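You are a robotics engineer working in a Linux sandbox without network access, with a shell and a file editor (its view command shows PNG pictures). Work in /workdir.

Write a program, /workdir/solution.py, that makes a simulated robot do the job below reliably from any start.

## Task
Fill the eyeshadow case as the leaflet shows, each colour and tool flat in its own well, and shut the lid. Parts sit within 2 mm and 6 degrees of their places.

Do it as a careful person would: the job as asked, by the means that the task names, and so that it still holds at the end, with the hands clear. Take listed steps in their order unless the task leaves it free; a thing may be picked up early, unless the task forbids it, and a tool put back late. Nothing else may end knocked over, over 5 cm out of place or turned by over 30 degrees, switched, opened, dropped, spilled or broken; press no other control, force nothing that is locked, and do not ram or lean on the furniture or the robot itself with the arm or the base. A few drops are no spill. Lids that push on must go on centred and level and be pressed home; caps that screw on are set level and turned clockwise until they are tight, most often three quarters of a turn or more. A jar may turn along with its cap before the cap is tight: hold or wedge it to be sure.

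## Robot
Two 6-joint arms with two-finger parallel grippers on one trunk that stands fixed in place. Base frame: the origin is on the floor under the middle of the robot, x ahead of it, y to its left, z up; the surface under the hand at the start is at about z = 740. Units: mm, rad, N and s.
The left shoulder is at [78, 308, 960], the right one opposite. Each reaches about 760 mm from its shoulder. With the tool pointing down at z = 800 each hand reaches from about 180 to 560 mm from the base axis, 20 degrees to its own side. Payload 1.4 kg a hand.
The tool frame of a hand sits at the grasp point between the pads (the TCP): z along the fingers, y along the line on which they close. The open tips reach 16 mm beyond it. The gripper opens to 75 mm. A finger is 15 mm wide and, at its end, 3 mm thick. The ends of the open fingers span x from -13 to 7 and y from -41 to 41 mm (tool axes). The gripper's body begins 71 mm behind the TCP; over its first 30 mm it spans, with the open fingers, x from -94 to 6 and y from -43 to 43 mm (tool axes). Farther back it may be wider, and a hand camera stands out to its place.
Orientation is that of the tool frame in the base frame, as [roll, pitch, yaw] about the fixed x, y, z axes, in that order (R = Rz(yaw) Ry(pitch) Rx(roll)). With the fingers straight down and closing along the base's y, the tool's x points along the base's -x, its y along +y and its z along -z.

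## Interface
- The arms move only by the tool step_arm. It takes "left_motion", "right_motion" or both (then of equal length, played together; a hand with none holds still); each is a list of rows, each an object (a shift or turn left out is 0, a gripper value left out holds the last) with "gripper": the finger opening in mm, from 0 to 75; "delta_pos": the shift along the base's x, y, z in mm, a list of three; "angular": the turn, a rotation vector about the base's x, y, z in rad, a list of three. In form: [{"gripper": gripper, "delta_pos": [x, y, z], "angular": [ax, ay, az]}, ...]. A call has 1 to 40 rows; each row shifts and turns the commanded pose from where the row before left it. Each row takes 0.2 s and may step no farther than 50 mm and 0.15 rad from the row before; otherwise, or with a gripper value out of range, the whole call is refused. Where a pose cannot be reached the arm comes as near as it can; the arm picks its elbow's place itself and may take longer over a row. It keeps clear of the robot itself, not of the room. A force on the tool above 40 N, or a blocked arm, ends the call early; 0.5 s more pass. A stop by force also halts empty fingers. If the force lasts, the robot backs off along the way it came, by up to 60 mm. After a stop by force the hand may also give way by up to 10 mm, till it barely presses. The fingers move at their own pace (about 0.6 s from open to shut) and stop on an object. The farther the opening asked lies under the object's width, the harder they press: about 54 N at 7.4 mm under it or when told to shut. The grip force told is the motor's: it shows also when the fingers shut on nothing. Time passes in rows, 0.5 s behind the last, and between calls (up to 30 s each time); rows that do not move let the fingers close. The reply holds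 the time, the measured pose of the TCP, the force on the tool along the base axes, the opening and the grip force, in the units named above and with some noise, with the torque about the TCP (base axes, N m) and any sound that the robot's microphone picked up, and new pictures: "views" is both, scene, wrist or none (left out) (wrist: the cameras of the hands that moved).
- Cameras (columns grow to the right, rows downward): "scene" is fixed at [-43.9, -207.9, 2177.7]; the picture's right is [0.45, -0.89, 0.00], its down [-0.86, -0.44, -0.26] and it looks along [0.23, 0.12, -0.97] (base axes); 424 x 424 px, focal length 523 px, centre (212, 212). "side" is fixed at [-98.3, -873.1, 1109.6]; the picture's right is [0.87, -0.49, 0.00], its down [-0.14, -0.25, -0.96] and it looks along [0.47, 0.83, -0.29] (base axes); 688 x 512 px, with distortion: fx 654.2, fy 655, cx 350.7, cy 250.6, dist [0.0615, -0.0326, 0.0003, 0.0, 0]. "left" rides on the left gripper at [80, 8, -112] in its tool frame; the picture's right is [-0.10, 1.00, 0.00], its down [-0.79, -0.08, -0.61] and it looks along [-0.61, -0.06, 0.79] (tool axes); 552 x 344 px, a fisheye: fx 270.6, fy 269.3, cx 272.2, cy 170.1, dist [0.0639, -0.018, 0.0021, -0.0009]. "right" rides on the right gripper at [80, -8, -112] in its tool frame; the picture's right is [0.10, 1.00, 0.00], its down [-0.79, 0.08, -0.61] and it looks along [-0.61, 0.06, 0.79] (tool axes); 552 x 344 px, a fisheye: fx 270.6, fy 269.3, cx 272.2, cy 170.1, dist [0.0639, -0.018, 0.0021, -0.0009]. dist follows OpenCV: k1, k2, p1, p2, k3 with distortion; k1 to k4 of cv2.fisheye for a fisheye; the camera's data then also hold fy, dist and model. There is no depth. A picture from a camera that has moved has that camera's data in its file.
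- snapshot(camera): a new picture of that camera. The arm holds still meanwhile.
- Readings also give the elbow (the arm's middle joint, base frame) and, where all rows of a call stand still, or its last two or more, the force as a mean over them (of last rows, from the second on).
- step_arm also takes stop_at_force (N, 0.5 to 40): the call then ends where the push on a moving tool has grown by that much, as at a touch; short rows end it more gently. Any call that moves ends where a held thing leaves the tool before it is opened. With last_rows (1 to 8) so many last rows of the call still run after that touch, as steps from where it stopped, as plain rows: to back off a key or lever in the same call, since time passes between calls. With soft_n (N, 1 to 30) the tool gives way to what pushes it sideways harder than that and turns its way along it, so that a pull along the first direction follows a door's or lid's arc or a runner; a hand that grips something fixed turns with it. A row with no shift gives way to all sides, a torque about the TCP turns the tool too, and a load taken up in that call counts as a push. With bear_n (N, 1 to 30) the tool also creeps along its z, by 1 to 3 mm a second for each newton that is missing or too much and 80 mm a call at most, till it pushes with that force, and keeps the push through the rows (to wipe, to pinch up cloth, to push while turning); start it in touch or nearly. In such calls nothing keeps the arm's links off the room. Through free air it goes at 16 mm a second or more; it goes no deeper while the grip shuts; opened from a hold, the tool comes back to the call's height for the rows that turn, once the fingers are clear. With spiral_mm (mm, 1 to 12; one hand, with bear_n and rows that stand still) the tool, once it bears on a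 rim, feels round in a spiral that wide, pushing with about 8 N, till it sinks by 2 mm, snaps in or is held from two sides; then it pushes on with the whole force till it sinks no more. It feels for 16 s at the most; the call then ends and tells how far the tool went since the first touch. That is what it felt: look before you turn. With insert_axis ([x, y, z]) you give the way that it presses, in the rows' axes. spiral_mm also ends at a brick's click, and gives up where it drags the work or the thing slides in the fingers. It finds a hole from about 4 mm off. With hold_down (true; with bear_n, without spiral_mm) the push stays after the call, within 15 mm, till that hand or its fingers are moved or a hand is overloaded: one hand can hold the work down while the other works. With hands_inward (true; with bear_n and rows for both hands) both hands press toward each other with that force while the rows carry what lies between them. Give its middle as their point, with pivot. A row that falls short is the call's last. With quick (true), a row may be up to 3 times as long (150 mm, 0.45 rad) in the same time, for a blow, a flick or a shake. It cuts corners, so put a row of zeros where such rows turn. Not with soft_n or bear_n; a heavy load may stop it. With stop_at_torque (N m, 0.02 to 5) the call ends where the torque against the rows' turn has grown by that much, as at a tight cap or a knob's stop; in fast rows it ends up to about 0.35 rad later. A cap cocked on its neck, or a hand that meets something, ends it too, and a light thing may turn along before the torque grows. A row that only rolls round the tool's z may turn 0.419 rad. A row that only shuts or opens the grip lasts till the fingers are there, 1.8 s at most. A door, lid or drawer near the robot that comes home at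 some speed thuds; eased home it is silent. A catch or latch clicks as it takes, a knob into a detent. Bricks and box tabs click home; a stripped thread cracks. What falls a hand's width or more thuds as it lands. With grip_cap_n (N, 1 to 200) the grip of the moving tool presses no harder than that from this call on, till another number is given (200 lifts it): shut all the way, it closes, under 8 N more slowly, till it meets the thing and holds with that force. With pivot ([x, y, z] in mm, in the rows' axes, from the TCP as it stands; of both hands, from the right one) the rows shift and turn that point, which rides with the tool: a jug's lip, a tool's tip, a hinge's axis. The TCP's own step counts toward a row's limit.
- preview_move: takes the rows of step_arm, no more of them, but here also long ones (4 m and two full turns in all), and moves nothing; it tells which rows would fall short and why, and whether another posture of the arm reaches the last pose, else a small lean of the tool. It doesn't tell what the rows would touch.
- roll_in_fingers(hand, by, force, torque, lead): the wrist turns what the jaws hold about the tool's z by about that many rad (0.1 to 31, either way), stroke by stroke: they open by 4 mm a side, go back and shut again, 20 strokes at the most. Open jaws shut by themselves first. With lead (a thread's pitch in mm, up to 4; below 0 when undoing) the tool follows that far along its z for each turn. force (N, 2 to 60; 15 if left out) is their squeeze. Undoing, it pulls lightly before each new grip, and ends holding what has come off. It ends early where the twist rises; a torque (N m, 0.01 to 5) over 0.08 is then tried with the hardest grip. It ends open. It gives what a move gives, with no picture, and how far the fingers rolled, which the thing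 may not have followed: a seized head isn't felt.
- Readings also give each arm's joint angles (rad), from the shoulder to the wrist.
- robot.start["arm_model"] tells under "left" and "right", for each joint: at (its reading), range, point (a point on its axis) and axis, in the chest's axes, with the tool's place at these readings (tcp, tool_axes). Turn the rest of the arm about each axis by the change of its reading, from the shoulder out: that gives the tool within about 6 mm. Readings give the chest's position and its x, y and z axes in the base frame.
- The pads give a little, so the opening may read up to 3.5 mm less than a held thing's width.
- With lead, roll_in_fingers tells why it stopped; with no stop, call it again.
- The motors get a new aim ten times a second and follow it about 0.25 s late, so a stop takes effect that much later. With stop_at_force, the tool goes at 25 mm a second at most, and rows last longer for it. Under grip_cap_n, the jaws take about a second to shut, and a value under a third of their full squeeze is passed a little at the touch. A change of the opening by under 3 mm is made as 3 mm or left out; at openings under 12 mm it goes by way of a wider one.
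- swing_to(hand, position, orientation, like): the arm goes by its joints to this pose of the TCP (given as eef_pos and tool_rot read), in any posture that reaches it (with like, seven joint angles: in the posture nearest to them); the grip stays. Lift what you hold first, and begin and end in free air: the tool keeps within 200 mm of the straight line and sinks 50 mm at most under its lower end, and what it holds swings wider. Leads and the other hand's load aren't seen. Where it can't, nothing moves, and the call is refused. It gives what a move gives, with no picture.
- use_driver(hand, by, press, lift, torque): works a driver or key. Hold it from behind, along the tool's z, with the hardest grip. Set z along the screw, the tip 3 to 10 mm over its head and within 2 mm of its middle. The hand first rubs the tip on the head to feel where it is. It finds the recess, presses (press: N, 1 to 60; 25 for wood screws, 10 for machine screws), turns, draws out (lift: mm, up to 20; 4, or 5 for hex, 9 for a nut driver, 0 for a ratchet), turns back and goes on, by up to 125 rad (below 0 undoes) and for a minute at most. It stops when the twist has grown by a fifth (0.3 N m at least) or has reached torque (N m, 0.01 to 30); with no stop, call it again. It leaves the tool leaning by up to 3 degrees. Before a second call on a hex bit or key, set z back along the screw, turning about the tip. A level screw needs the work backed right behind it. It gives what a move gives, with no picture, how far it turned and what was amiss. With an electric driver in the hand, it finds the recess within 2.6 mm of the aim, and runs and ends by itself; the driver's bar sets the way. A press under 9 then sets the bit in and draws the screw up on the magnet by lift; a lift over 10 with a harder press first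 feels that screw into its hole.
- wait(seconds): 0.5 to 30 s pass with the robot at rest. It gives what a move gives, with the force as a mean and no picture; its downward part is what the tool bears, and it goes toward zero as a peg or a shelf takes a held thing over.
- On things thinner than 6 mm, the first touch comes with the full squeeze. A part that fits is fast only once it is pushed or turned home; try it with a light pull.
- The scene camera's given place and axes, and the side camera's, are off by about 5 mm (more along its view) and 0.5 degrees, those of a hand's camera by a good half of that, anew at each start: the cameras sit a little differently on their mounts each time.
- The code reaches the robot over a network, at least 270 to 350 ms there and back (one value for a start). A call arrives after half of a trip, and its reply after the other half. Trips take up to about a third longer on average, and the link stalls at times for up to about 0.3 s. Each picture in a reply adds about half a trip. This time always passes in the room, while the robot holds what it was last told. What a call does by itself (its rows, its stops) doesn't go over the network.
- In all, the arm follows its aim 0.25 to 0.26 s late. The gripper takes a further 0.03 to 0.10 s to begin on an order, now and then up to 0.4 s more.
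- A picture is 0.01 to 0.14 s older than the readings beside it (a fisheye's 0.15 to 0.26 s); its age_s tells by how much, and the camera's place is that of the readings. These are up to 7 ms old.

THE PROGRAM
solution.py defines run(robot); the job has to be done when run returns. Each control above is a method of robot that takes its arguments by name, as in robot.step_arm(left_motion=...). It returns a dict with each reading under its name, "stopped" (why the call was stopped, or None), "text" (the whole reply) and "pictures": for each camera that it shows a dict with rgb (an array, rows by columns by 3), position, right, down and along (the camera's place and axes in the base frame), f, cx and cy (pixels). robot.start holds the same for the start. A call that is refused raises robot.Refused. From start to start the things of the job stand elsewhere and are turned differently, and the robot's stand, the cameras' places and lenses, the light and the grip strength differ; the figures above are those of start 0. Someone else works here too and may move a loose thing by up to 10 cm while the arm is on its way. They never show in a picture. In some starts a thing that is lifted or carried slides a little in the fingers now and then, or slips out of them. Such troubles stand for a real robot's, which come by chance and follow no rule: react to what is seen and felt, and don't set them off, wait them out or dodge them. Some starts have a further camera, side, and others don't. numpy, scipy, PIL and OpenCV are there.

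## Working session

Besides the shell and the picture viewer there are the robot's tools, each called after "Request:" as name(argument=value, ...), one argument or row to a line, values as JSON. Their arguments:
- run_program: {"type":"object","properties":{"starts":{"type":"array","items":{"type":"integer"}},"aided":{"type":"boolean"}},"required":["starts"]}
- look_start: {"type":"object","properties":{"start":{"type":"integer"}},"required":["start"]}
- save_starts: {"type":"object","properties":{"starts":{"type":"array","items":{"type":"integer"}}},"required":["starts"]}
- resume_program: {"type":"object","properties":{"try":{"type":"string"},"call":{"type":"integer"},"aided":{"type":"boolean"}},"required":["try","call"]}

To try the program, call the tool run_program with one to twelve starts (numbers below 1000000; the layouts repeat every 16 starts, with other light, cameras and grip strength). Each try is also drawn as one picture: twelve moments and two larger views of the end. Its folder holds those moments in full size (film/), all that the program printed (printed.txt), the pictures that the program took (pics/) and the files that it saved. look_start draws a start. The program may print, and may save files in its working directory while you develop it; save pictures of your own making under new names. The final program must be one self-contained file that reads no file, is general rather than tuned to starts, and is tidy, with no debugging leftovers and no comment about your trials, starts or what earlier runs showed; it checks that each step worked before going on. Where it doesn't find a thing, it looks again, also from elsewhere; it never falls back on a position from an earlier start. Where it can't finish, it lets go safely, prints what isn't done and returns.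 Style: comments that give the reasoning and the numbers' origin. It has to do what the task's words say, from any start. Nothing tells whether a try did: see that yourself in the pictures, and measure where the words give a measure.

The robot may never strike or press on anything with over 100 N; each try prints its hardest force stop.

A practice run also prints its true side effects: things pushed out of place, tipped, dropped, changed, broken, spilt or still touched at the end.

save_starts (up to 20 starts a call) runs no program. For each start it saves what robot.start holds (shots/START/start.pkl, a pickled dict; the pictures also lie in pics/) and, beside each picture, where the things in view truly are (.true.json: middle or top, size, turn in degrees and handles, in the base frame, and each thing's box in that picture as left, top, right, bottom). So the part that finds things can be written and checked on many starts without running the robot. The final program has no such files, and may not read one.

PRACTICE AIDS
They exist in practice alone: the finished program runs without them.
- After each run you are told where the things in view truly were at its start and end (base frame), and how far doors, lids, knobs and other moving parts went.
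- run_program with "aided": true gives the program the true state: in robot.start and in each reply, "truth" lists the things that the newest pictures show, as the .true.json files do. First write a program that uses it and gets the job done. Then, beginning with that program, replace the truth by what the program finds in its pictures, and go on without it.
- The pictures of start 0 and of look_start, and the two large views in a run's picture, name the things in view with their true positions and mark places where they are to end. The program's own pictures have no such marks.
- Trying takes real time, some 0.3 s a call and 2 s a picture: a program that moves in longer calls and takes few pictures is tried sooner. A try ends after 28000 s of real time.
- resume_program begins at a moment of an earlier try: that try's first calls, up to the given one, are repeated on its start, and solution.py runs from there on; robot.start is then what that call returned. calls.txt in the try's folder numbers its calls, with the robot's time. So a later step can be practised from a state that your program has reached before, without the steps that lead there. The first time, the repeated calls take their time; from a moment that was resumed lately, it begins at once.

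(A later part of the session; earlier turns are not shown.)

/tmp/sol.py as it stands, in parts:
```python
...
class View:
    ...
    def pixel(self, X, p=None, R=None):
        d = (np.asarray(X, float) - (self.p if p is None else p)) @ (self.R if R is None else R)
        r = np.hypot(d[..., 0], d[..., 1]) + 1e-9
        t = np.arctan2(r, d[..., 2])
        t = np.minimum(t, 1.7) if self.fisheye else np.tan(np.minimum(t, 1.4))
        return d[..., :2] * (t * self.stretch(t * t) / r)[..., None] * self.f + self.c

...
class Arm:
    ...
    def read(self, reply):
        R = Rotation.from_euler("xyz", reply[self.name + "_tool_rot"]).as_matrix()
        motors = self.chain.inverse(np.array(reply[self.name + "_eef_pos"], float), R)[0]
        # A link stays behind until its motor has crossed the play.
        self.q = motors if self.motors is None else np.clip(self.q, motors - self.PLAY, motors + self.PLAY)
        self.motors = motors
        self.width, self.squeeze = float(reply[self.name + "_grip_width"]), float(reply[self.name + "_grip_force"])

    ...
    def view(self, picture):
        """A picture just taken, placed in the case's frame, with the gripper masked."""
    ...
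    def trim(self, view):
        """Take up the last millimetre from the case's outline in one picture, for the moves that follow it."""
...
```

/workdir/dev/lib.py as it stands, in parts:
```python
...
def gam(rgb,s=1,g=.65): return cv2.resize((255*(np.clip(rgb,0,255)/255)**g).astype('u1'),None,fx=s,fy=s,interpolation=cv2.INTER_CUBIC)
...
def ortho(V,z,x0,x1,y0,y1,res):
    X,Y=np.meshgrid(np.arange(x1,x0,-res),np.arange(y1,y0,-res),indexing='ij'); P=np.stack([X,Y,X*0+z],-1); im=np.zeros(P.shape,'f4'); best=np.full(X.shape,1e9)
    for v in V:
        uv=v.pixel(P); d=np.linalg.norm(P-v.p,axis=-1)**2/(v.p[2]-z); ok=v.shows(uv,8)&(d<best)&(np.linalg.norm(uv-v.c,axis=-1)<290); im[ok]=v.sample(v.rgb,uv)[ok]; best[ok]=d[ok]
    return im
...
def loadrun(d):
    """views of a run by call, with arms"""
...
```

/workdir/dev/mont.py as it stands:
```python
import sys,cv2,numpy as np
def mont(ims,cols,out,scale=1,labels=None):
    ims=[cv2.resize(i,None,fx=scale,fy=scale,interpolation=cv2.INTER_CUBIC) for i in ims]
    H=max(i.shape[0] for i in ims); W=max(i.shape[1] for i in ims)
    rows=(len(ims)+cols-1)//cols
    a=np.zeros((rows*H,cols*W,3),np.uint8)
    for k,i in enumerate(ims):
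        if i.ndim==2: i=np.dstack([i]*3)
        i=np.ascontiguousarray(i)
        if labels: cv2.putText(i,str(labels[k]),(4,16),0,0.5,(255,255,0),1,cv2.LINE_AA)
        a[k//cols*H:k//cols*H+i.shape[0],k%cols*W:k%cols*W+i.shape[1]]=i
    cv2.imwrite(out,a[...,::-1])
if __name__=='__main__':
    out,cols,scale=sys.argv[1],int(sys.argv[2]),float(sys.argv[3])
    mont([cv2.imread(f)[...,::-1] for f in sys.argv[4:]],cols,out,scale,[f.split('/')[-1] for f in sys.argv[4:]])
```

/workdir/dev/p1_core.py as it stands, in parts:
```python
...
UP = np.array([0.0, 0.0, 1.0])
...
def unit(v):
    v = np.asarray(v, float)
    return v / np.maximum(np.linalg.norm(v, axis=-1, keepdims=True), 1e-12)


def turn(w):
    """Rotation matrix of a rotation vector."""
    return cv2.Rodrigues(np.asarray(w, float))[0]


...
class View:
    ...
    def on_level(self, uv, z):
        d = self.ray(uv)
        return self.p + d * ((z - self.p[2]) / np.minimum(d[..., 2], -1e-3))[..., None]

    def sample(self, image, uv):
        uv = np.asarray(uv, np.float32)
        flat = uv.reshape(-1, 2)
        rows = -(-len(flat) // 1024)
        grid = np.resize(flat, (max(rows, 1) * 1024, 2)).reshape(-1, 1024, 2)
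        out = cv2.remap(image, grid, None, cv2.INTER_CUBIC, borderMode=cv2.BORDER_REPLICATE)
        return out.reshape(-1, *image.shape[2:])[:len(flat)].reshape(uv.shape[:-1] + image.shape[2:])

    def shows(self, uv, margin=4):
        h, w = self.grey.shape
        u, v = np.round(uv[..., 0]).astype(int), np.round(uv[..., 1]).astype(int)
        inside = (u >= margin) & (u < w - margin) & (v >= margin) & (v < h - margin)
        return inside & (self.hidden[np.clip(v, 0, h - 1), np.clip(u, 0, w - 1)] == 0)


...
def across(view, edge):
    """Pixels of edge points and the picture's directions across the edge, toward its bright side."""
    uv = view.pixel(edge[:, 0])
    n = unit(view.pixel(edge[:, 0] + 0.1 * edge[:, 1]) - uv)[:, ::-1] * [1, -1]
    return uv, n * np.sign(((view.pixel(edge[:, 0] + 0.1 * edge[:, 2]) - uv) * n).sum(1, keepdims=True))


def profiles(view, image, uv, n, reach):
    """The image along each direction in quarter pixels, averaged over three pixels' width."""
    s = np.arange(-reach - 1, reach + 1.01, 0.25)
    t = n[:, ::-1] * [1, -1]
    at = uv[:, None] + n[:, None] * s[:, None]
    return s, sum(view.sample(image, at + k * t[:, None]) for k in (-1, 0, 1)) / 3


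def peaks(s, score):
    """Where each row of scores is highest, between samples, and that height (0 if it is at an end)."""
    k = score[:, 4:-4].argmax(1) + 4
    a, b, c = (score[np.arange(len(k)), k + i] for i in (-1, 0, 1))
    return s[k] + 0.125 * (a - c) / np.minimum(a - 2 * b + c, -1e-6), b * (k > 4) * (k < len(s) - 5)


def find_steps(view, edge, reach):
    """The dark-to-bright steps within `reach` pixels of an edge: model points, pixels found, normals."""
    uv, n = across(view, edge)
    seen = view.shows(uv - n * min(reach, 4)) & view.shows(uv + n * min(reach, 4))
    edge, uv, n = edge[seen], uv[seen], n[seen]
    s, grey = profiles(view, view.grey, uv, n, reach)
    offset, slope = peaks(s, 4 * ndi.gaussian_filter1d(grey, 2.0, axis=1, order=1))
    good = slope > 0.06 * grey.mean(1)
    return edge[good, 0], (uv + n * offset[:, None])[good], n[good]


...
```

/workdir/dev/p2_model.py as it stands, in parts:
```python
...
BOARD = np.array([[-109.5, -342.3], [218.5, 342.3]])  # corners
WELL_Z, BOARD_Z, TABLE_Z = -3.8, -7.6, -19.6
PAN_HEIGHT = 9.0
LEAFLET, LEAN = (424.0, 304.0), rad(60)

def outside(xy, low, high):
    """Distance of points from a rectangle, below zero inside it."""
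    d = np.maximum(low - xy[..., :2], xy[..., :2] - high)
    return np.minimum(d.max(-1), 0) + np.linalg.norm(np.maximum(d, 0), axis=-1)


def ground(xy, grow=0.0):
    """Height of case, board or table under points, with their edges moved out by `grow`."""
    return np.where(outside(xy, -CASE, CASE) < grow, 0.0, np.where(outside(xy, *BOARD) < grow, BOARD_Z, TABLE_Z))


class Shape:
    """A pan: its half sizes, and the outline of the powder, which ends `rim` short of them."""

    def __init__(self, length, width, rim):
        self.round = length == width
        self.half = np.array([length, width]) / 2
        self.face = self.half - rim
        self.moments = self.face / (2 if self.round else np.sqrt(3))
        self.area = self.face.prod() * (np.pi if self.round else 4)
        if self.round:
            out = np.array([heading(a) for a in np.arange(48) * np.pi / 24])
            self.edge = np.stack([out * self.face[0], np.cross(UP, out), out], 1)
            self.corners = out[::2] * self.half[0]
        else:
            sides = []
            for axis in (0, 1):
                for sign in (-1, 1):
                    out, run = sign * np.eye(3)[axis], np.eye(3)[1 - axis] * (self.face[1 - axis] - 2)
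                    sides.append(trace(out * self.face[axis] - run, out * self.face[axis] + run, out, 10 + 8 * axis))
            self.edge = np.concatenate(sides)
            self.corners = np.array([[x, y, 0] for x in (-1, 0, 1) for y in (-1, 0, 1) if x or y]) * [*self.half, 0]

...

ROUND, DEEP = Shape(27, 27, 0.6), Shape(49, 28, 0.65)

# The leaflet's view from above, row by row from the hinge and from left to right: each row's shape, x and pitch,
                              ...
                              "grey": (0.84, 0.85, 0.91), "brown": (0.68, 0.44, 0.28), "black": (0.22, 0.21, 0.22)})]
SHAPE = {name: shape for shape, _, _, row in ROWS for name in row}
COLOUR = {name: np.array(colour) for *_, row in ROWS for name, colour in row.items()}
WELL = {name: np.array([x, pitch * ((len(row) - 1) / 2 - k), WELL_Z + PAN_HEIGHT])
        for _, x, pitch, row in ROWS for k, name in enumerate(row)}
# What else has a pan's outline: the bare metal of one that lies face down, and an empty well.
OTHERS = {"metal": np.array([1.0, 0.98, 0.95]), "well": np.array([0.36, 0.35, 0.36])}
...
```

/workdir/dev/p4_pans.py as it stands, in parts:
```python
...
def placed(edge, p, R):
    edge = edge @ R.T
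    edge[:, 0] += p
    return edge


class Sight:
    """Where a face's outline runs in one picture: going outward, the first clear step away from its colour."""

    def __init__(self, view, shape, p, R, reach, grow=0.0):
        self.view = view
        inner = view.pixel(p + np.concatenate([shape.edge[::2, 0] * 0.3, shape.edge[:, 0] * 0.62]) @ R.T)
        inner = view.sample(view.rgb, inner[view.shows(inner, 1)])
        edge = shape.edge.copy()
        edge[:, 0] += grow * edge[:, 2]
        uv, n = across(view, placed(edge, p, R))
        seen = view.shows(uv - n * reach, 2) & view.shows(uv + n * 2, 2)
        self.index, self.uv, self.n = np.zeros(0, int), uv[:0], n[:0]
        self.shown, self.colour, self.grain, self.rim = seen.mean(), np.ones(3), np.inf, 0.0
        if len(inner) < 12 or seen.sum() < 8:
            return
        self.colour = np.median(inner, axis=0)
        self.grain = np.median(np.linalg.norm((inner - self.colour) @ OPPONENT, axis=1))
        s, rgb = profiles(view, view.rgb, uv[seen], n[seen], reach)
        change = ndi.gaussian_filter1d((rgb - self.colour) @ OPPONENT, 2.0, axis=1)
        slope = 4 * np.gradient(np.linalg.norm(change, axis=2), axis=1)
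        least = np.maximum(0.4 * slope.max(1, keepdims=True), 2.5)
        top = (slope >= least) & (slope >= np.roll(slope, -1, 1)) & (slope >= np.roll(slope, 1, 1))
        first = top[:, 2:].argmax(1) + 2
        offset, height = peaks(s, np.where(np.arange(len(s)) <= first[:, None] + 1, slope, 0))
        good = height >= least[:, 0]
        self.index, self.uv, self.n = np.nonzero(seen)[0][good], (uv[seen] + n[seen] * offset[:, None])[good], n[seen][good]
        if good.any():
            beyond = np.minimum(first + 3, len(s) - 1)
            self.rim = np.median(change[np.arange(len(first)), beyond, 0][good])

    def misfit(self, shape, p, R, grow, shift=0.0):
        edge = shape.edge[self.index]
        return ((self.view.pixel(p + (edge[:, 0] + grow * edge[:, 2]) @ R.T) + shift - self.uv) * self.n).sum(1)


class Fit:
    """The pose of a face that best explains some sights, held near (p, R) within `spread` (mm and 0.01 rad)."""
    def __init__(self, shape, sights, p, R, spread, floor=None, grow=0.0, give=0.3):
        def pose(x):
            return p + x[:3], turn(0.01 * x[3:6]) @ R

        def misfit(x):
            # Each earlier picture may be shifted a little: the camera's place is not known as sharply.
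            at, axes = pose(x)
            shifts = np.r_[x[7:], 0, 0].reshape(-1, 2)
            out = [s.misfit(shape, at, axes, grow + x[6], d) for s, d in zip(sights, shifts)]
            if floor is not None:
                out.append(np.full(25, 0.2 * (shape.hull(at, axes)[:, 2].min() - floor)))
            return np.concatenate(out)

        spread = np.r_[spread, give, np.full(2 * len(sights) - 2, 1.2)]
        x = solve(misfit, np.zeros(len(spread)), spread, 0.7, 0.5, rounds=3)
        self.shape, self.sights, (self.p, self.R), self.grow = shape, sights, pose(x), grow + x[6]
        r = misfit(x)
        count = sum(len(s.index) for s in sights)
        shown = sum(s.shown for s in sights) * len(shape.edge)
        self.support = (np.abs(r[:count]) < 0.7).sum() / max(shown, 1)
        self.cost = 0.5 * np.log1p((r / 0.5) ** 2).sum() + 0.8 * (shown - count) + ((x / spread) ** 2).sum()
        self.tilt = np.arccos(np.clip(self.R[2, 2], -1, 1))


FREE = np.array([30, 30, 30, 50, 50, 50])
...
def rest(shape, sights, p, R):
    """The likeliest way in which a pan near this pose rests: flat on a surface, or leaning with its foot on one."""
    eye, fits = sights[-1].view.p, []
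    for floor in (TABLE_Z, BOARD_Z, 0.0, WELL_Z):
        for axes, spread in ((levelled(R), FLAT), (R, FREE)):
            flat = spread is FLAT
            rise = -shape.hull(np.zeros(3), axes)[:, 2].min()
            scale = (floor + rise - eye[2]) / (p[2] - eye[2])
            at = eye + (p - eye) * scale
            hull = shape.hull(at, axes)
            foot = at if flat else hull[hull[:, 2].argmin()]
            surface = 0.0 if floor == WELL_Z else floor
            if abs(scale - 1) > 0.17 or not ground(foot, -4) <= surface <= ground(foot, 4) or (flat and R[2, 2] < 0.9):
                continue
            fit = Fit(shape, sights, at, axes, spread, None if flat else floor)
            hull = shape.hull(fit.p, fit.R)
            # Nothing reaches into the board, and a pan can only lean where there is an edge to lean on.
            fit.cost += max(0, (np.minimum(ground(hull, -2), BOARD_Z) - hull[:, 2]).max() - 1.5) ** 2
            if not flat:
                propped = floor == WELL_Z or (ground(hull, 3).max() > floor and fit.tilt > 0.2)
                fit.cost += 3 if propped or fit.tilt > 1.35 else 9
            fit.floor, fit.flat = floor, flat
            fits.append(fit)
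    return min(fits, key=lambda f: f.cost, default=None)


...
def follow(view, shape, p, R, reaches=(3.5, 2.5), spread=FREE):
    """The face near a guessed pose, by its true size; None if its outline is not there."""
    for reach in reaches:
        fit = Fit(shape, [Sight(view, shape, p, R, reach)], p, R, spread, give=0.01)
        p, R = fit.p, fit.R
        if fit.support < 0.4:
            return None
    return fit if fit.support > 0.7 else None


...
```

```bash
cd /workdir/dev && cat > t_tmp.py <<'E'
from lib import *
r,get,calls=loadrun('009_start1')
ims=[]
for c in calls[-9:]:
    a,v=get(c); a.trim(v)
    print(c,v.p)
for k,x in enumerate((80,128,176)):
    row=[]
    for c in calls[-9:][3*k:3*k+3]:
        a,v=get(c); a.trim(v); v.hidden[:]=0
        im=ortho([v],2.0,x-14,x+14,-280,-190,0.16)
        im=gam(im)
        for y in range(-200,-280,-10): cv2.line(im,(int((-190-y)/.16),0),(int((-190-y)/.16),12),(255,0,0),1)
        for xx in range(-10,11,5): cv2.line(im,(0,int((14-xx)/.16)),(12,int((14-xx)/.16)),(255,0,0),1)
        row.append(im)
    ims.append(np.vstack(row))
cv2.imwrite('../v/a.png',np.hstack(ims)[...,::-1])
E
python3 t_tmp.py
```

```text
17 [  12.53 -232.41  167.28]
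18 [  73.45 -304.15  161.94]
19 [  -2.42 -290.85  147.82]
20 [  58.24 -235.12  167.81]
21 [ 120.46 -303.83  161.26]
22 [  44.99 -290.56  146.07]
23 [  61.98 -234.28  141.42]
24 [ 170.69 -303.52  167.96]
25 [  91.77 -289.25  143.21]
```

View /workdir/v/a.png

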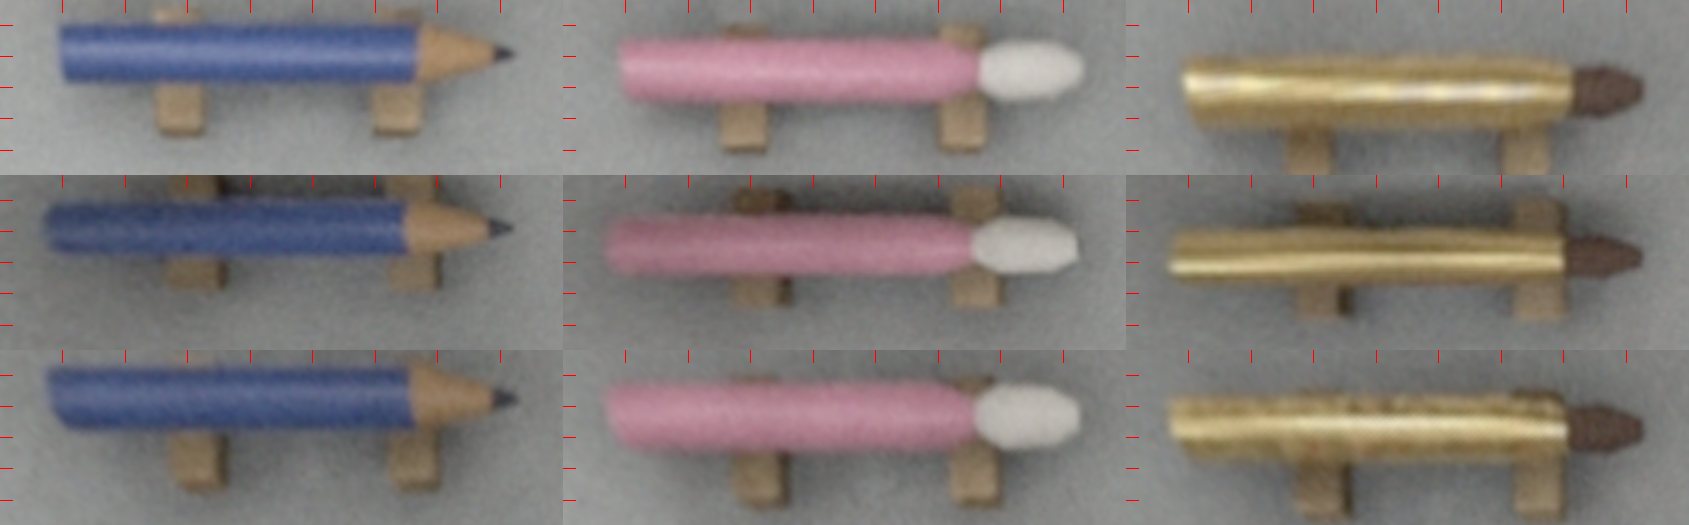

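```bash
cd /workdir && grep -h -i -E "short|reach|commanded" runs/00*/calls.txt runs/00*/printed.txt | cut -c1-400 | sort | uniq | head; python3 - <<'E'
import pickle,glob
seen=set()
for f in glob.glob('/workdir/runs/00[2-5]*/log.pkl'):
    for r in pickle.load(open(f,'rb')):
        if not isinstance(r,dict): continue
        for l in r.get('text','').split('\n'):
            if ('short' in l or 'command' in l or 'reach' in l) and l[:50] not in seen: seen.add(l[:50]); print(r.get('stopped'),'|',l[:500])
E
```

```text
every row is in reach
{'stopped': None, 'text': "right hand would fall short: row 1 (row 1: the arm can't take that pose from this posture; short by 286.0 mm and 0.0 rad; no clear posture reaches the last pose from here)", 'right hand would fall short': "row 1 (row 1: the arm can't take that pose from this posture; short by 286.0 mm and 0.0 rad; no clear posture reaches the last pose from here)", 'pictures': {}}
None | right hand out of reach, approached as far as the arm can: row 11 (row 11: joint 4 at its end (1 is at the shoulder); short by 15.0 mm and 0.122 rad)
```

```bash
cd /workdir/dev
cat > t_tmp.py <<'E'
from lib import *
from scipy.optimize import least_squares
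# triangulate heights + profile by ortho at several z
for run in ('009_start1','009_start9','009_start6'):
    r,get,calls=loadrun(run)
    V=[]
    for c in calls[-9:]:
        a,v=get(c); v.hidden[:]=0; V.append(v)
    for k,x in enumerate((80,128,176)):
        best=[]
        for z in np.arange(0,12,.5):
            I=[ortho([v],z,x-6,x+6,-275,-195,0.4) for v in V[3*k:3*k+3]]
            I=[i/(i.mean(2,keepdims=True)+10) for i in I]
            best.append((float(np.var(I,axis=0).sum()),z))
        print(run,x,min(best))
E
python3 t_tmp.py
cat > t_tmp2.py <<'E'
from lib import *
r,get,calls=loadrun('009_start9')
ims=[]
for k,x in enumerate((80,128,176)):
    row=[]
    for c in calls[-9:][3*k:3*k+3]:
        a,v=get(c); uv=v.pixel(np.array([x,-235,5.])).astype(int); 
        row.append(gam(v.rgb[max(uv[1]-70,0):,max(uv[0]-80,0):][:140,:160],3.3))
    ims.append(np.hstack(row))
cv2.imwrite('../v/a.png',np.vstack(ims)[...,::-1])
E
python3 t_tmp2.py
```

```text
009_start1 80 (25.955230712890625, np.float64(2.5))
009_start1 128 (9.650436401367188, np.float64(3.0))
009_start1 176 (50.29749298095703, np.float64(1.0))
009_start9 80 (23.359375, np.float64(1.5))
009_start9 128 (10.748991012573242, np.float64(1.0))
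009_start9 176 (87.1961669921875, np.float64(0.0))
009_start6 80 (nan, np.float64(0.0))
009_start6 128 (nan, np.float64(0.0))
009_start6 176 (nan, np.float64(0.0))
numpy/_core/fromnumeric.py:4268: RuntimeWarning: Degrees of freedom <= 0 for slice
  return _methods._var(a, axis=axis, dtype=dtype, out=out, ddof=ddof,
numpy/_core/_methods.py:180: RuntimeWarning: invalid value encountered in divide
  arrmean = um.true_divide(arrmean, div, out=arrmean,
numpy/_core/_methods.py:214: RuntimeWarning: invalid value encountered in scalar divide
  ret = ret.dtype.type(ret / rcount)
```

View /workdir/v/a.png

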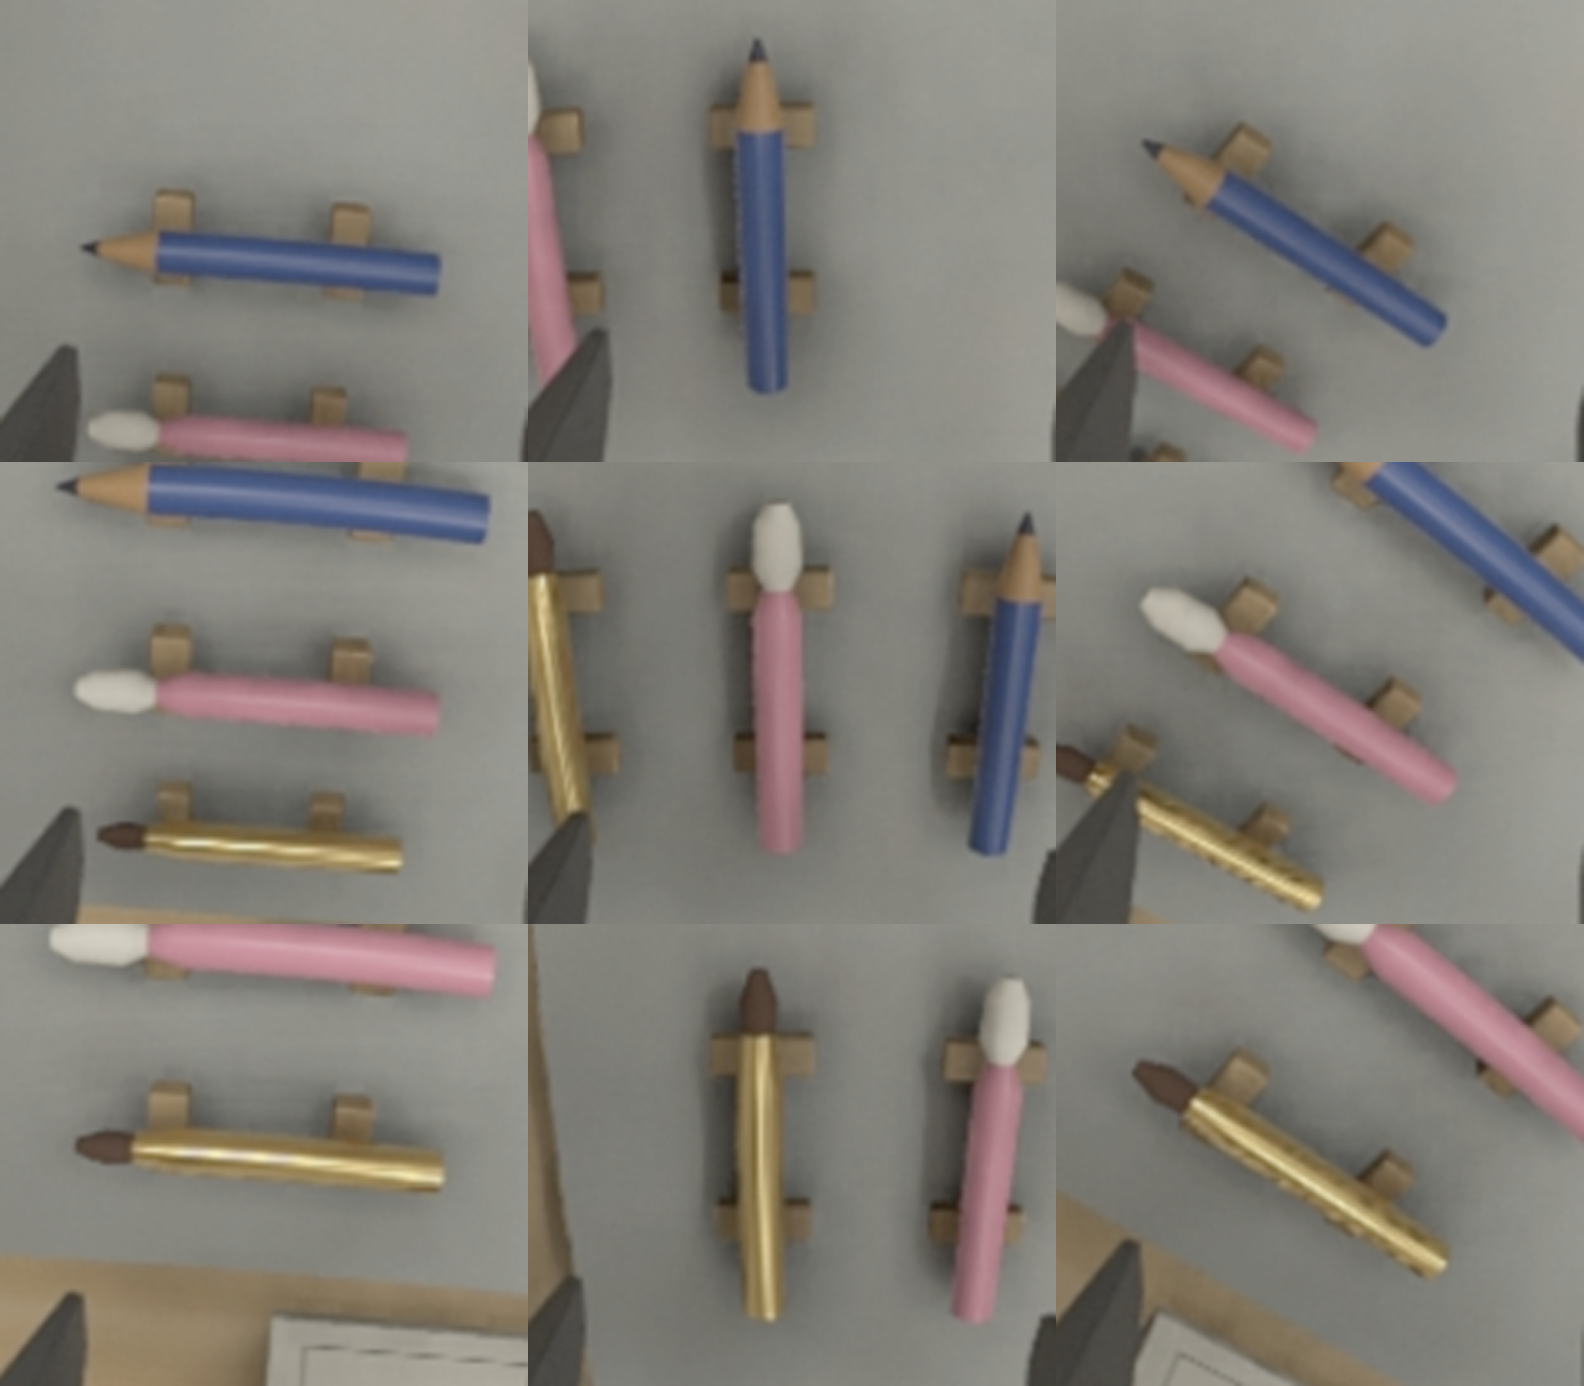

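```bash
cd /workdir/dev && cat > t_tmp.py <<'E'
from lib import *
rows=[]
for run in ('009_start1','009_start9'):
    r,get,calls=loadrun(run)
    V=[]
    for c in calls[-9:]:
        a,v=get(c); v.hidden[:]=0; V.append(v)
    ims=[]
    for k,x in enumerate((80,128,176)):
        I=[ortho([v],2.0,x-12,x+12,-280,-190,0.16)/v.board for v in V[3*k:3*k+3]]
        for i in I:
            f=lambda y0,y1,h=2.5: np.median(i[int((12-h)/.16):int((12+h)/.16),int((-190-y0)/.16):int((-190-y1)/.16)].reshape(-1,3),0)
            print(run,x,'body',f(-205,-245,3.5),'tip',f(-262,-264,1.2),'end',f(-269.5,-270.5,.5))
        im=gam(np.mean(I,0)*130)
        for y in range(-200,-280,-10): cv2.line(im,(int((-190-y)/.16),0),(int((-190-y)/.16),12),(255,0,0),1)
        for xx in range(-10,11,5): cv2.line(im,(0,int((12-xx)/.16)),(12,int((12-xx)/.16)),(255,0,0),1)
        ims.append(im)
    rows.append(np.hstack(ims))
    print('table',np.median(ortho(V[6:],-19.6,225,240,-260,-220,1).reshape(-1,3),0)/V[6].board)
cv2.imwrite('../v/a.png',np.vstack(rows)[...,::-1])
E
python3 t_tmp.py
```

```text
009_start1 80 body [0.61 0.62 0.72] tip [0.77 0.79 0.78] end [0.93 0.95 0.95]
009_start1 80 body [0.47 0.47 0.6 ] tip [0.59 0.58 0.59] end [0.78 0.8  0.8 ]
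009_start1 80 body [0.5  0.51 0.6 ] tip [0.48 0.49 0.49] end [0.79 0.8  0.77]
009_start1 128 body [1.02 0.76 0.81] tip [1.03 1.02 0.98] end [0.86 0.87 0.85]
009_start1 128 body [0.97 0.61 0.71] tip [1.2  1.12 1.1 ] end [0.71 0.69 0.67]
009_start1 128 body [0.98 0.65 0.73] tip [1.02 0.98 0.95] end [0.75 0.75 0.72]
009_start1 176 body [1.21 1.02 0.63] tip [0.48 0.35 0.27] end [0.43 0.34 0.28]
009_start1 176 body [0.88 0.71 0.43] tip [0.39 0.28 0.24] end [0.47 0.38 0.36]
009_start1 176 body [0.82 0.66 0.48] tip [0.4  0.34 0.33] end [0.7  0.7  0.68]
table [0.99 0.82 0.61]
009_start9 80 body [0.69 0.71 0.73] tip [0.79 0.82 0.81] end [0.95 0.98 0.97]
009_start9 80 body [0.58 0.57 0.62] tip [0.6  0.61 0.6 ] end [0.81 0.82 0.81]
009_start9 80 body [0.52 0.52 0.62] tip [0.52 0.52 0.52] end [0.77 0.77 0.77]
009_start9 128 body [1.15 0.71 0.83] tip [1.34 1.31 1.26] end [1.28 1.25 1.2 ]
009_start9 128 body [1.15 0.74 0.86] tip [1.32 1.27 1.24] end [0.93 0.92 0.89]
009_start9 128 body [1.02 0.68 0.77] tip [1.08 1.04 1.  ] end [0.82 0.81 0.78]
009_start9 176 body [0.99 0.78 0.5 ] tip [0.44 0.32 0.22] end [0.4  0.3  0.25]
009_start9 176 body [0.61 0.58 0.53] tip [0.54 0.54 0.53] end [0.73 0.74 0.74]
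009_start9 176 body [0.61 0.57 0.5 ] tip [0.54 0.54 0.53] end [0.75 0.75 0.75]
table [0.79 0.73 0.56]
```

View /workdir/v/a.png

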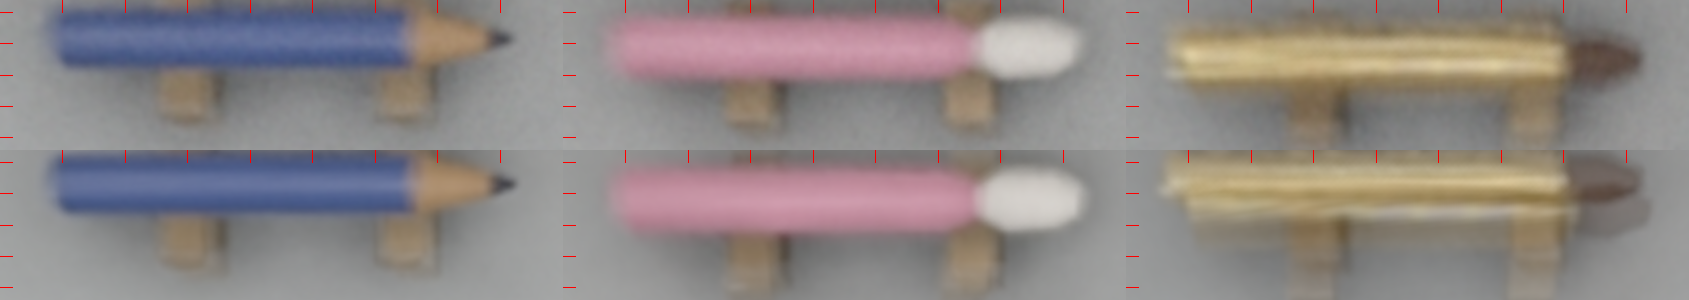

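```bash
cd /workdir/dev && python3 - <<'E'
import re
s=open('p1_core.py').read()
s=s.replace('''def find_steps(view, edge, reach):
    """The dark-to-bright steps within `reach` pixels of an edge: model points, pixels found, normals."""''','''def find_steps(view, edge, reach):
    """The dark-to-bright steps within `reach` pixels of an edge: model points, pixels found, normals."""''')
open('p1_core.py','w').write(s)

s=open('p2_model.py').read()
s=s.replace('''WELL_Z, BOARD_Z, TABLE_Z = -3.8, -7.6, -19.6
PAN_HEIGHT = 9.0
''','''WELL_Z, REST_Z, BOARD_Z, TABLE_Z = -3.8, -2.6, -7.6, -19.6
RESTS = np.array([[70.0, -262.0], [192.0, -214.0]])  # corners of the patch with the tools' wooden rests
HEIGHT = 9.0  # of pans and tools alike
''')
s=s.replace('''    def __init__(self, length, width, rim):
        self.round = length == width
''','''    tool = False
    # The fingertips stay this far over the bottom, so that it can enter the well while it is held.
    bare = 3.5

    def __init__(self, length, width, rim):
        self.round = length == width
''')
s=s.replace('''ROUND, DEEP = Shape(27, 27, 0.6), Shape(49, 28, 0.65)
''','''class Stick(Shape):
    """A tool: a round handle and a tip, posed like a long pan that just encloses it, with x toward the tip.

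    `handle` gives the radius along the handle, `tip` colours along the tip, and `tint` the weights of red, green
    and blue that set the handle off from the board, the case, the wood and its own tip.
    """
    tool = True
    bare = 2.0  # the pads must reach well under the axis

    def __init__(self, handle, tip, tint):
        super().__init__(72.5, HEIGHT, 0)
        self.stations, self.radii = np.array(handle, float).T
        self.tip, self.tint = tip, np.array(tint, np.float32)

    def outline(self, eye):
        """The handle's sides and ends as seen from a place, all in the tool's own frame."""
        x, axis = np.eye(3)[0], -UP * HEIGHT / 2
        toward = unit((eye - axis) * [0, 1, 1])
        aside = np.cross(x, toward)
        rows = [[axis + s * x + way * aside * np.interp(s, self.stations, self.radii), x, way * aside]
                for way in (-1, 1) for s in np.linspace(self.stations[0] + 2, self.stations[-1] - 2, 16)]
        # The butt shows the far half of its rim to an eye behind it; the tip hides the far half of the other end.
        for k, way, half in ((0, -1, np.sign(eye[0] - self.stations[0])), (-1, 1, 1)):
            for a in np.linspace(-0.55, 0.55, 5):
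                out = half * toward * np.cos(a) + aside * np.sin(a)
                rows.append([axis + self.stations[k] * x + self.radii[k] * out, np.cross(x, out), way * x])
        return np.array(rows)

    def tinge(self, view):
        """A picture in which the handle has about 1 and grey things 0, whatever the shade."""
        return (view.rgb / view.board) @ self.tint / (view.grey / view.board.mean() + 0.5)


ROUND, DEEP = Shape(27, 27, 0.6), Shape(49, 28, 0.65)
TOOLS = {"applicator": Stick([(-36.2, 4.6), (12, 4.6), (19.5, 3.2)], {25: (1.4, 1.37, 1.3), 31: (1.4, 1.37, 1.3)}, (2.7, -4.5, 1.8)),
         "brush": Stick([(-36.2, 4.4), (8, 4.4), (23.5, 3.6)], {27: (0.45, 0.33, 0.26), 31: (0.45, 0.33, 0.26)}, (-2.4, 5.9, -3.5)),
         "pencil": Stick([(-36.2, 4.2), (19.5, 4.2)], {24: (1.1, 0.85, 0.6), 33.5: (0.3, 0.3, 0.35)}, (-2.6, 0, 2.6))}
''')
s=s.replace('''WELL = {name: np.array([x, pitch * ((len(row) - 1) / 2 - k), WELL_Z + PAN_HEIGHT])
        for _, x, pitch, row in ROWS for k, name in enumerate(row)}
''','''# The leaflet's second step puts in the tools, in the front row with their tips to the right, and the deep pans.
WELL = {name: np.array([x, pitch * ((len(row) - 1) / 2 - k), WELL_Z + HEIGHT])
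        for _, x, pitch, row in [(None, -66.0, 84.6, TOOLS), *ROWS] for k, name in enumerate(row)}
''')
s=s.replace('''SHAPE = {name: shape for shape, _, _, row in ROWS for name in row}''','''SHAPE = {name: shape for shape, _, _, row in ROWS for name in row} | TOOLS''')
s=s.replace('PAN_HEIGHT','HEIGHT')
open('p2_model.py','w').write(s)

s=open('p4_pans.py').read()
s=s.replace('''    def __init__(self, view, shape, p, R, reach, grow=0.0):
        self.view = view
''','''    def __init__(self, view, shape, p, R, reach):
        self.view, self.edge = view, shape.edge
''')
s=s.replace('''        edge = shape.edge.copy()
        edge[:, 0] += grow * edge[:, 2]
        uv, n = across(view, placed(edge, p, R))
''','''        uv, n = across(view, placed(self.edge, p, R))
''')
s=s.replace('''    def misfit(self, shape, p, R, grow, shift=0.0):
        edge = shape.edge[self.index]
        return ((self.view.pixel(p + (edge[:, 0] + grow * edge[:, 2]) @ R.T) + shift - self.uv) * self.n).sum(1)
''','''    def misfit(self, p, R, grow, shift=0.0):
        edge = self.edge[self.index]
        return ((self.view.pixel(p + (edge[:, 0] + grow * edge[:, 2]) @ R.T) + shift - self.uv) * self.n).sum(1)


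class ToolSight(Sight):
    """Where a handle's outline runs in one picture: the steepest fall of its tinge."""

    def __init__(self, view, shape, p, R, reach):
        self.view, self.edge = view, shape.outline((view.p - p) @ R)
        uv, n = across(view, placed(self.edge, p, R))
        seen = view.shows(uv - n * 2, 2) & view.shows(uv + n * 2, 2)
        s, tinge = profiles(view, shape.tinge(view), uv, n, reach)
        offset, fall = peaks(s, -4 * ndi.gaussian_filter1d(tinge, 2.5, axis=1, order=1))
        good = seen & (fall > 0.05)
        self.index, self.uv, self.n, self.shown = np.nonzero(good)[0], (uv + n * offset[:, None])[good], n[good], seen.mean()
''')
s=s.replace('''return p + x[:3], turn(0.01 * x[3:6]) @ R''','''return p + x[:3], R @ turn(0.01 * x[3:6])''')
s=s.replace('s.misfit(shape, at, axes','s.misfit(at, axes')
s=s.replace('''        spread = np.r_[spread, give, np.full(2 * len(sights) - 2, 1.2)]
''','''        spread = np.r_[spread, give, np.full(2 * len(sights) - 2, 1.2)]
        if shape.tool:
            spread[3] = 0.01  # a turn about its own axis does not show
''')
s=s.replace('shown = sum(s.shown for s in sights) * len(shape.edge)','shown = sum(s.shown * len(s.edge) for s in sights)')
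s=s.replace('''    for floor in (TABLE_Z, BOARD_Z, 0.0, WELL_Z):''','''    for floor in (TABLE_Z, BOARD_Z, 0.0, WELL_Z) + (REST_Z,) * shape.tool:''')
s=s.replace('''            surface = 0.0 if floor == WELL_Z else floor
            if abs(scale - 1) > 0.17 or not ground(foot, -4) <= surface <= ground(foot, 4) or (flat and R[2, 2] < 0.9):
''','''            surface = 0.0 if floor == WELL_Z else floor
            borne = outside(at, *RESTS) < 0 if floor == REST_Z else ground(foot, -4) <= surface <= ground(foot, 4)
            if abs(scale - 1) > 0.17 or not borne or (flat and R[2, 2] < 0.9):
''')
s=s.replace('''        fit = Fit(shape, [Sight(view, shape, p, R, reach)], p, R, spread, give=0.01)''','''        sight = (ToolSight if shape.tool else Sight)(view, shape, p, R, reach)
        fit = Fit(shape, [sight], p, R, spread, give=0.2 if shape.tool else 0.01)''')
s+='''

def find_tools(view):
    """The tools in a picture: streaks of a handle's tinge and size, with the tip's colours at one end."""
    found = []
    for name, shape in TOOLS.items():
        tinge = cv2.morphologyEx(cv2.GaussianBlur(shape.tinge(view), (0, 0), 1.0), cv2.MORPH_CLOSE, np.ones((5, 5)))
        fits = []
        for level in (0.4, 0.55, 0.7):
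            _, labels, stats, _ = cv2.connectedComponentsWithStats(((tinge > level) & (view.hidden == 0)).astype(np.uint8))
            for k in np.nonzero((stats[:, 4] > 150) & (stats[:, 4] < 6000))[0]:
                X = view.on_level(np.argwhere(labels == k)[:, ::-1], 0.0)
                along = np.linalg.svd(X - X.mean(0), full_matrices=False)[2][0]
                low, high = np.percentile(X @ along, [1, 99])
                scale = np.ptp(shape.stations) / (high - low + 1)
                if not 0.8 < scale < 1.25 or not 1.2 < (X @ np.cross(UP, along)).std() < 4.5:
                    continue
                middle = X.mean(0) + along * ((low + high) / 2 - X.mean(0) @ along)
                middle = view.p + (middle - view.p) * min(scale, 1.15)
                ways = []
                for way in (along, -along):
                    p = middle - way * shape.stations[[0, -1]].mean()
                    colours = view.sample(view.rgb, view.pixel([p + s * way for s in shape.tip])) / view.board
                    ways.append((np.abs(np.log((colours + 0.2) / (np.array([*shape.tip.values()]) + 0.2))).mean(), p, way))
                (odd, p, way), (other, _, _) = sorted(ways, key=lambda w: w[0])
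                fit = follow(view, shape, p + UP * HEIGHT / 2, np.c_[way, np.cross(UP, way), UP], (5, 3, 2.5), FREE * [1, 1, 1, 1, 0.1, 1])
                fit = fit and fit.sights[0].shown > 0.7 and rest(shape, fit.sights, fit.p, fit.R)
                if fit and fit.support > 0.7 and odd < 0.35:
                    fit.name = name
                    fit.doubt = 8 * (1 - fit.support) + 4 * odd / other + np.linalg.norm(fit.p - view.p) / 200 - 1
                    fits.append(fit)
        found += [[min(fits, key=lambda f: f.doubt)]] if fits else []
    return found
'''
s=s.replace('PAN_HEIGHT','HEIGHT')
open('p4_pans.py','w').write(s)
for f in ('p5_room.py','p6_move.py','p7_plan.py','p8_job.py'):
    s=open(f).read().replace('PAN_HEIGHT','HEIGHT'); open(f,'w').write(s)
E
cat > t_tool.py <<'E'
from lib import *
res={n:[] for n in TOOLS}; ims=[]
for run in ('009_start1','009_start9','009_start6'):
    if not os.path.exists('../runs/'+run+'/rec.pkl'): continue
    r,get,calls=loadrun(run)
    for c in calls[-12:]:
        a,v=get(c); t=time.time(); F=[f[0] for f in find_tools(v)]
        print(run,c,f'{time.time()-t:.2f}',' | '.join(f"{f.name[:3]} {f.p.round(1)} {np.degrees(np.arctan2(f.R[1,0],f.R[0,0])):.1f} fl{f.floor:.0f}{'F' if f.flat else 'T'} g{f.grow:.2f} s{f.support:.2f} d{f.doubt:.1f}" for f in F))
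        for f in F:
            s=f.sights[0]; m=np.full(len(s.edge),np.nan); m[s.index]=-s.misfit(f.p,f.R,0)*np.linalg.norm(f.p-v.p)/270
            if np.linalg.norm(f.p-v.p)<200: res[f.name].append(m)
for n in res:
    m=np.array(res[n]); print(n,len(m)); print(' side',np.nanmedian((m[:,:16]+m[:,16:32])/2,0)); print(' ends',np.nanmedian(m[:,32:],0),np.nanstd(m[:,32:],0))
E
python3 t_tool.py
```

```text
009_start1 14 0.10 app [ 133.1 -236.1    6.4] -89.7 fl-3F g0.20 s0.98 d4.1
009_start1 15 0.03 
009_start1 16 0.14 app [ 136.1 -237.6    1.1] -90.5 fl-8F g0.10 s1.00 d1.4 | pen [  90.3 -238.1    1.2] -90.3 fl-8F g-0.15 s1.00 d3.0
009_start1 17 0.18 app [ 130.9 -236.4    6.5] -90.0 fl-3F g0.02 s1.00 d0.2 | pen [  85.6 -236.6    6.8] -90.1 fl-3F g-0.12 s1.00 d0.2
009_start1 18 0.19 app [ 130.8 -235.8    6.4] -89.9 fl-3F g0.08 s0.90 d0.9 | pen [  85.5 -235.5    6.4] -90.0 fl-3F g-0.02 s0.90 d2.4
009_start1 19 0.15 app [ 131.6 -218.8    6.4] 89.8 fl-3F g-0.03 s0.94 d1.5 | pen [  86.  -236.6    6.9] -89.8 fl-3F g-0.17 s1.00 d0.5
009_start1 20 0.17 app [ 132.6 -237.     6.7] -90.2 fl-3F g0.13 s1.00 d3.0 | pen [  87.4 -237.1    7. ] -89.9 fl-3F g-0.08 s1.00 d0.3
009_start1 21 0.17 app [ 131.7 -235.8    7. ] -89.6 fl-3F g0.17 s0.86 d1.5 | pen [  86.2 -235.7    6.7] -89.9 fl-3F g-0.07 s0.95 d1.8
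009_start1 22 0.15 app [ 132.2 -236.5    7. ] -89.5 fl-3F g0.08 s0.98 d0.3 | pen [  87.  -236.5    6.8] -89.7 fl-3F g-0.09 s1.00 d0.8
009_start1 23 0.11 app [ 131.9 -219.7    7. ] 90.2 fl-3F g0.06 s0.90 d3.1
009_start1 24 0.18 app [ 132.6 -235.9    6.8] -89.4 fl-3F g0.20 s0.88 d1.5 | pen [  87.1 -236.     6.7] -89.8 fl-3F g-0.14 s1.00 d1.1
009_start1 25 0.10 app [ 133.8 -218.3    6.6] 90.2 fl-3F g0.13 s0.88 d3.3
009_start9 14 0.09 app [ 130.8 -236.4    6.7] -89.9 fl-3F g-0.02 s1.00 d0.5
009_start9 15 0.02 
009_start9 16 0.13 app [ 135.1 -238.1    1.2] -90.1 fl-8F g0.19 s1.00 d1.3 | pen [  89.5 -238.7    1.3] -90.1 fl-8F g-0.13 s1.00 d2.6
009_start9 17 0.19 app [ 131.9 -236.5    6.9] -90.0 fl-3F g0.08 s1.00 d0.5 | pen [  86.5 -236.8    7.3] -90.0 fl-3F g-0.07 s1.00 d0.8
009_start9 18 0.19 app [ 131.6 -236.3    6.4] -89.9 fl-3F g0.13 s0.97 d0.4 | pen [  86.2 -236.2    6.8] -89.8 fl-3F g-0.04 s0.95 d0.7
009_start9 19 0.16 app [ 131.8 -218.9    6.4] 90.1 fl-3F g0.01 s0.94 d1.9 | pen [  86.2 -237.     6.9] -89.6 fl-3F g-0.12 s1.00 d0.4
009_start9 20 0.20 app [ 131.2 -237.3    7. ] -89.9 fl-3F g-0.02 s1.00 d1.8 | pen [  86.  -237.4    7.2] -89.9 fl-3F g-0.05 s1.00 d0.2
009_start9 21 0.19 app [ 131.7 -236.7    6.9] -89.7 fl-3F g0.21 s0.95 d0.5 | pen [  86.1 -236.5    6.7] -90.0 fl-3F g-0.06 s0.98 d0.8
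009_start9 22 0.18 app [ 132.1 -237.     7.1] -89.6 fl-3F g0.07 s0.98 d0.9 | bru [ 182.2 -232.4    1.4] -91.1 fl-8F g-0.10 s0.90 d1.4 | pen [  86.8 -237.     7. ] -89.7 fl-3F g-0.06 s1.00 d0.8
009_start9 23 0.13 app [ 132.2 -220.4    7.5] 90.1 fl-3F g0.08 s0.90 d3.1
009_start9 24 0.21 app [ 137.3 -235.9    7.1] -89.9 fl-3F g0.27 s0.93 d0.7 | bru [ 183.5 -237.3    6.7] -89.8 fl-3F g-0.04 s0.71 d2.8 | pen [  91.3 -235.9    7.1] -90.1 fl-3F g-0.03 s1.00 d1.1
009_start9 25 0.15 app [ 137.1 -237.1    7.7] -89.6 fl-3F g0.13 s0.95 d3.6 | bru [ 182.6 -238.5    6.4] -86.3 fl-8T g-0.34 s0.74 d2.1
applicator 15
 side [-0.21 -0.04  0.02  0.08  0.11  0.09  0.28  0.33  0.17  0.09  0.11  0.09  0.05  0.03  0.29 -0.02]
 ends [0.12 0.23 0.27 0.2  0.16 0.12 0.2  0.2  0.18 0.15] [0.11 0.08 0.12 0.14 0.15 0.14 0.09 0.09 0.1  0.08]
brush 2
 side [-0.16 -0.34 -0.25 -0.36 -0.59  0.23 -0.44 -0.22 -0.05 -0.33  0.02 -0.26 -0.28 -0.09 -0.41 -0.41]
 ends [ 0.73  0.97  0.88  0.99  0.83 -0.05 -0.06 -0.17 -0.31 -0.78] [0.74 0.85 1.37 1.44 1.16 0.18 0.01 0.17 0.31 0.76]
pencil 14
 side [-0.24 -0.2  -0.16 -0.12 -0.09 -0.08 -0.03 -0.02 -0.12 -0.15 -0.15 -0.12 -0.11 -0.1  -0.05  0.  ]
 ends [-0.03  0.03  0.11  0.07 -0.02 -0.05 -0.02  0.06  0.02 -0.04] [0.1  0.08 0.09 0.09 0.11 0.09 0.09 0.09 0.1  0.08]
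```

```bash
cd /workdir/dev && cat > t_tmp2.py <<'E'
from lib import *
ims=[]
for run in ('009_start1','009_start9'):
  r,get,calls=loadrun(run)
  row=[];row2=[]
  for c in (20,21,23,24,25):
    a,v=get(c); uv=v.pixel(np.array([178,-235,2.])).astype(int)
    cr=lambda im: cv2.resize(np.ascontiguousarray(im[max(uv[1]-60,0):,max(uv[0]-65,0):][:120,:130]),(325,300))
    row.append(cr(gam(v.rgb))); t=TOOLS['brush'].tinge(v); row2.append(cr(np.dstack([np.clip(t*160+50,0,255).astype('u1')]*3)))
    X=np.array([[178,y,4.] for y in range(-245,-205,2)]); print(run,c,(v.sample(v.rgb,v.pixel(X))/v.board).mean(0), np.median(t))
  ims+=[np.hstack(row),np.hstack(row2)]
cv2.imwrite('../v/a.png',np.vstack(ims)[...,::-1])
E
python3 t_tmp2.py
```

```text
009_start1 20 [1.41 1.24 0.82] 0.039670225
009_start1 21 [1.06 0.86 0.5 ] 0.020269243
009_start1 23 [1.29 1.11 0.68] 0.037264705
009_start1 24 [1.29 1.1  0.7 ] 0.041047767
009_start1 25 [1.46 1.25 0.81] 0.006851172
009_start9 20 [1.16 0.95 0.53] 0.043832902
009_start9 21 [1.   0.8  0.43] 0.02505645
009_start9 23 [1.6  1.42 0.96] 0.025287447
009_start9 24 [0.58 0.52 0.44] 0.039269563
009_start9 25 [0.76 0.63 0.4 ] 0.00575428
```

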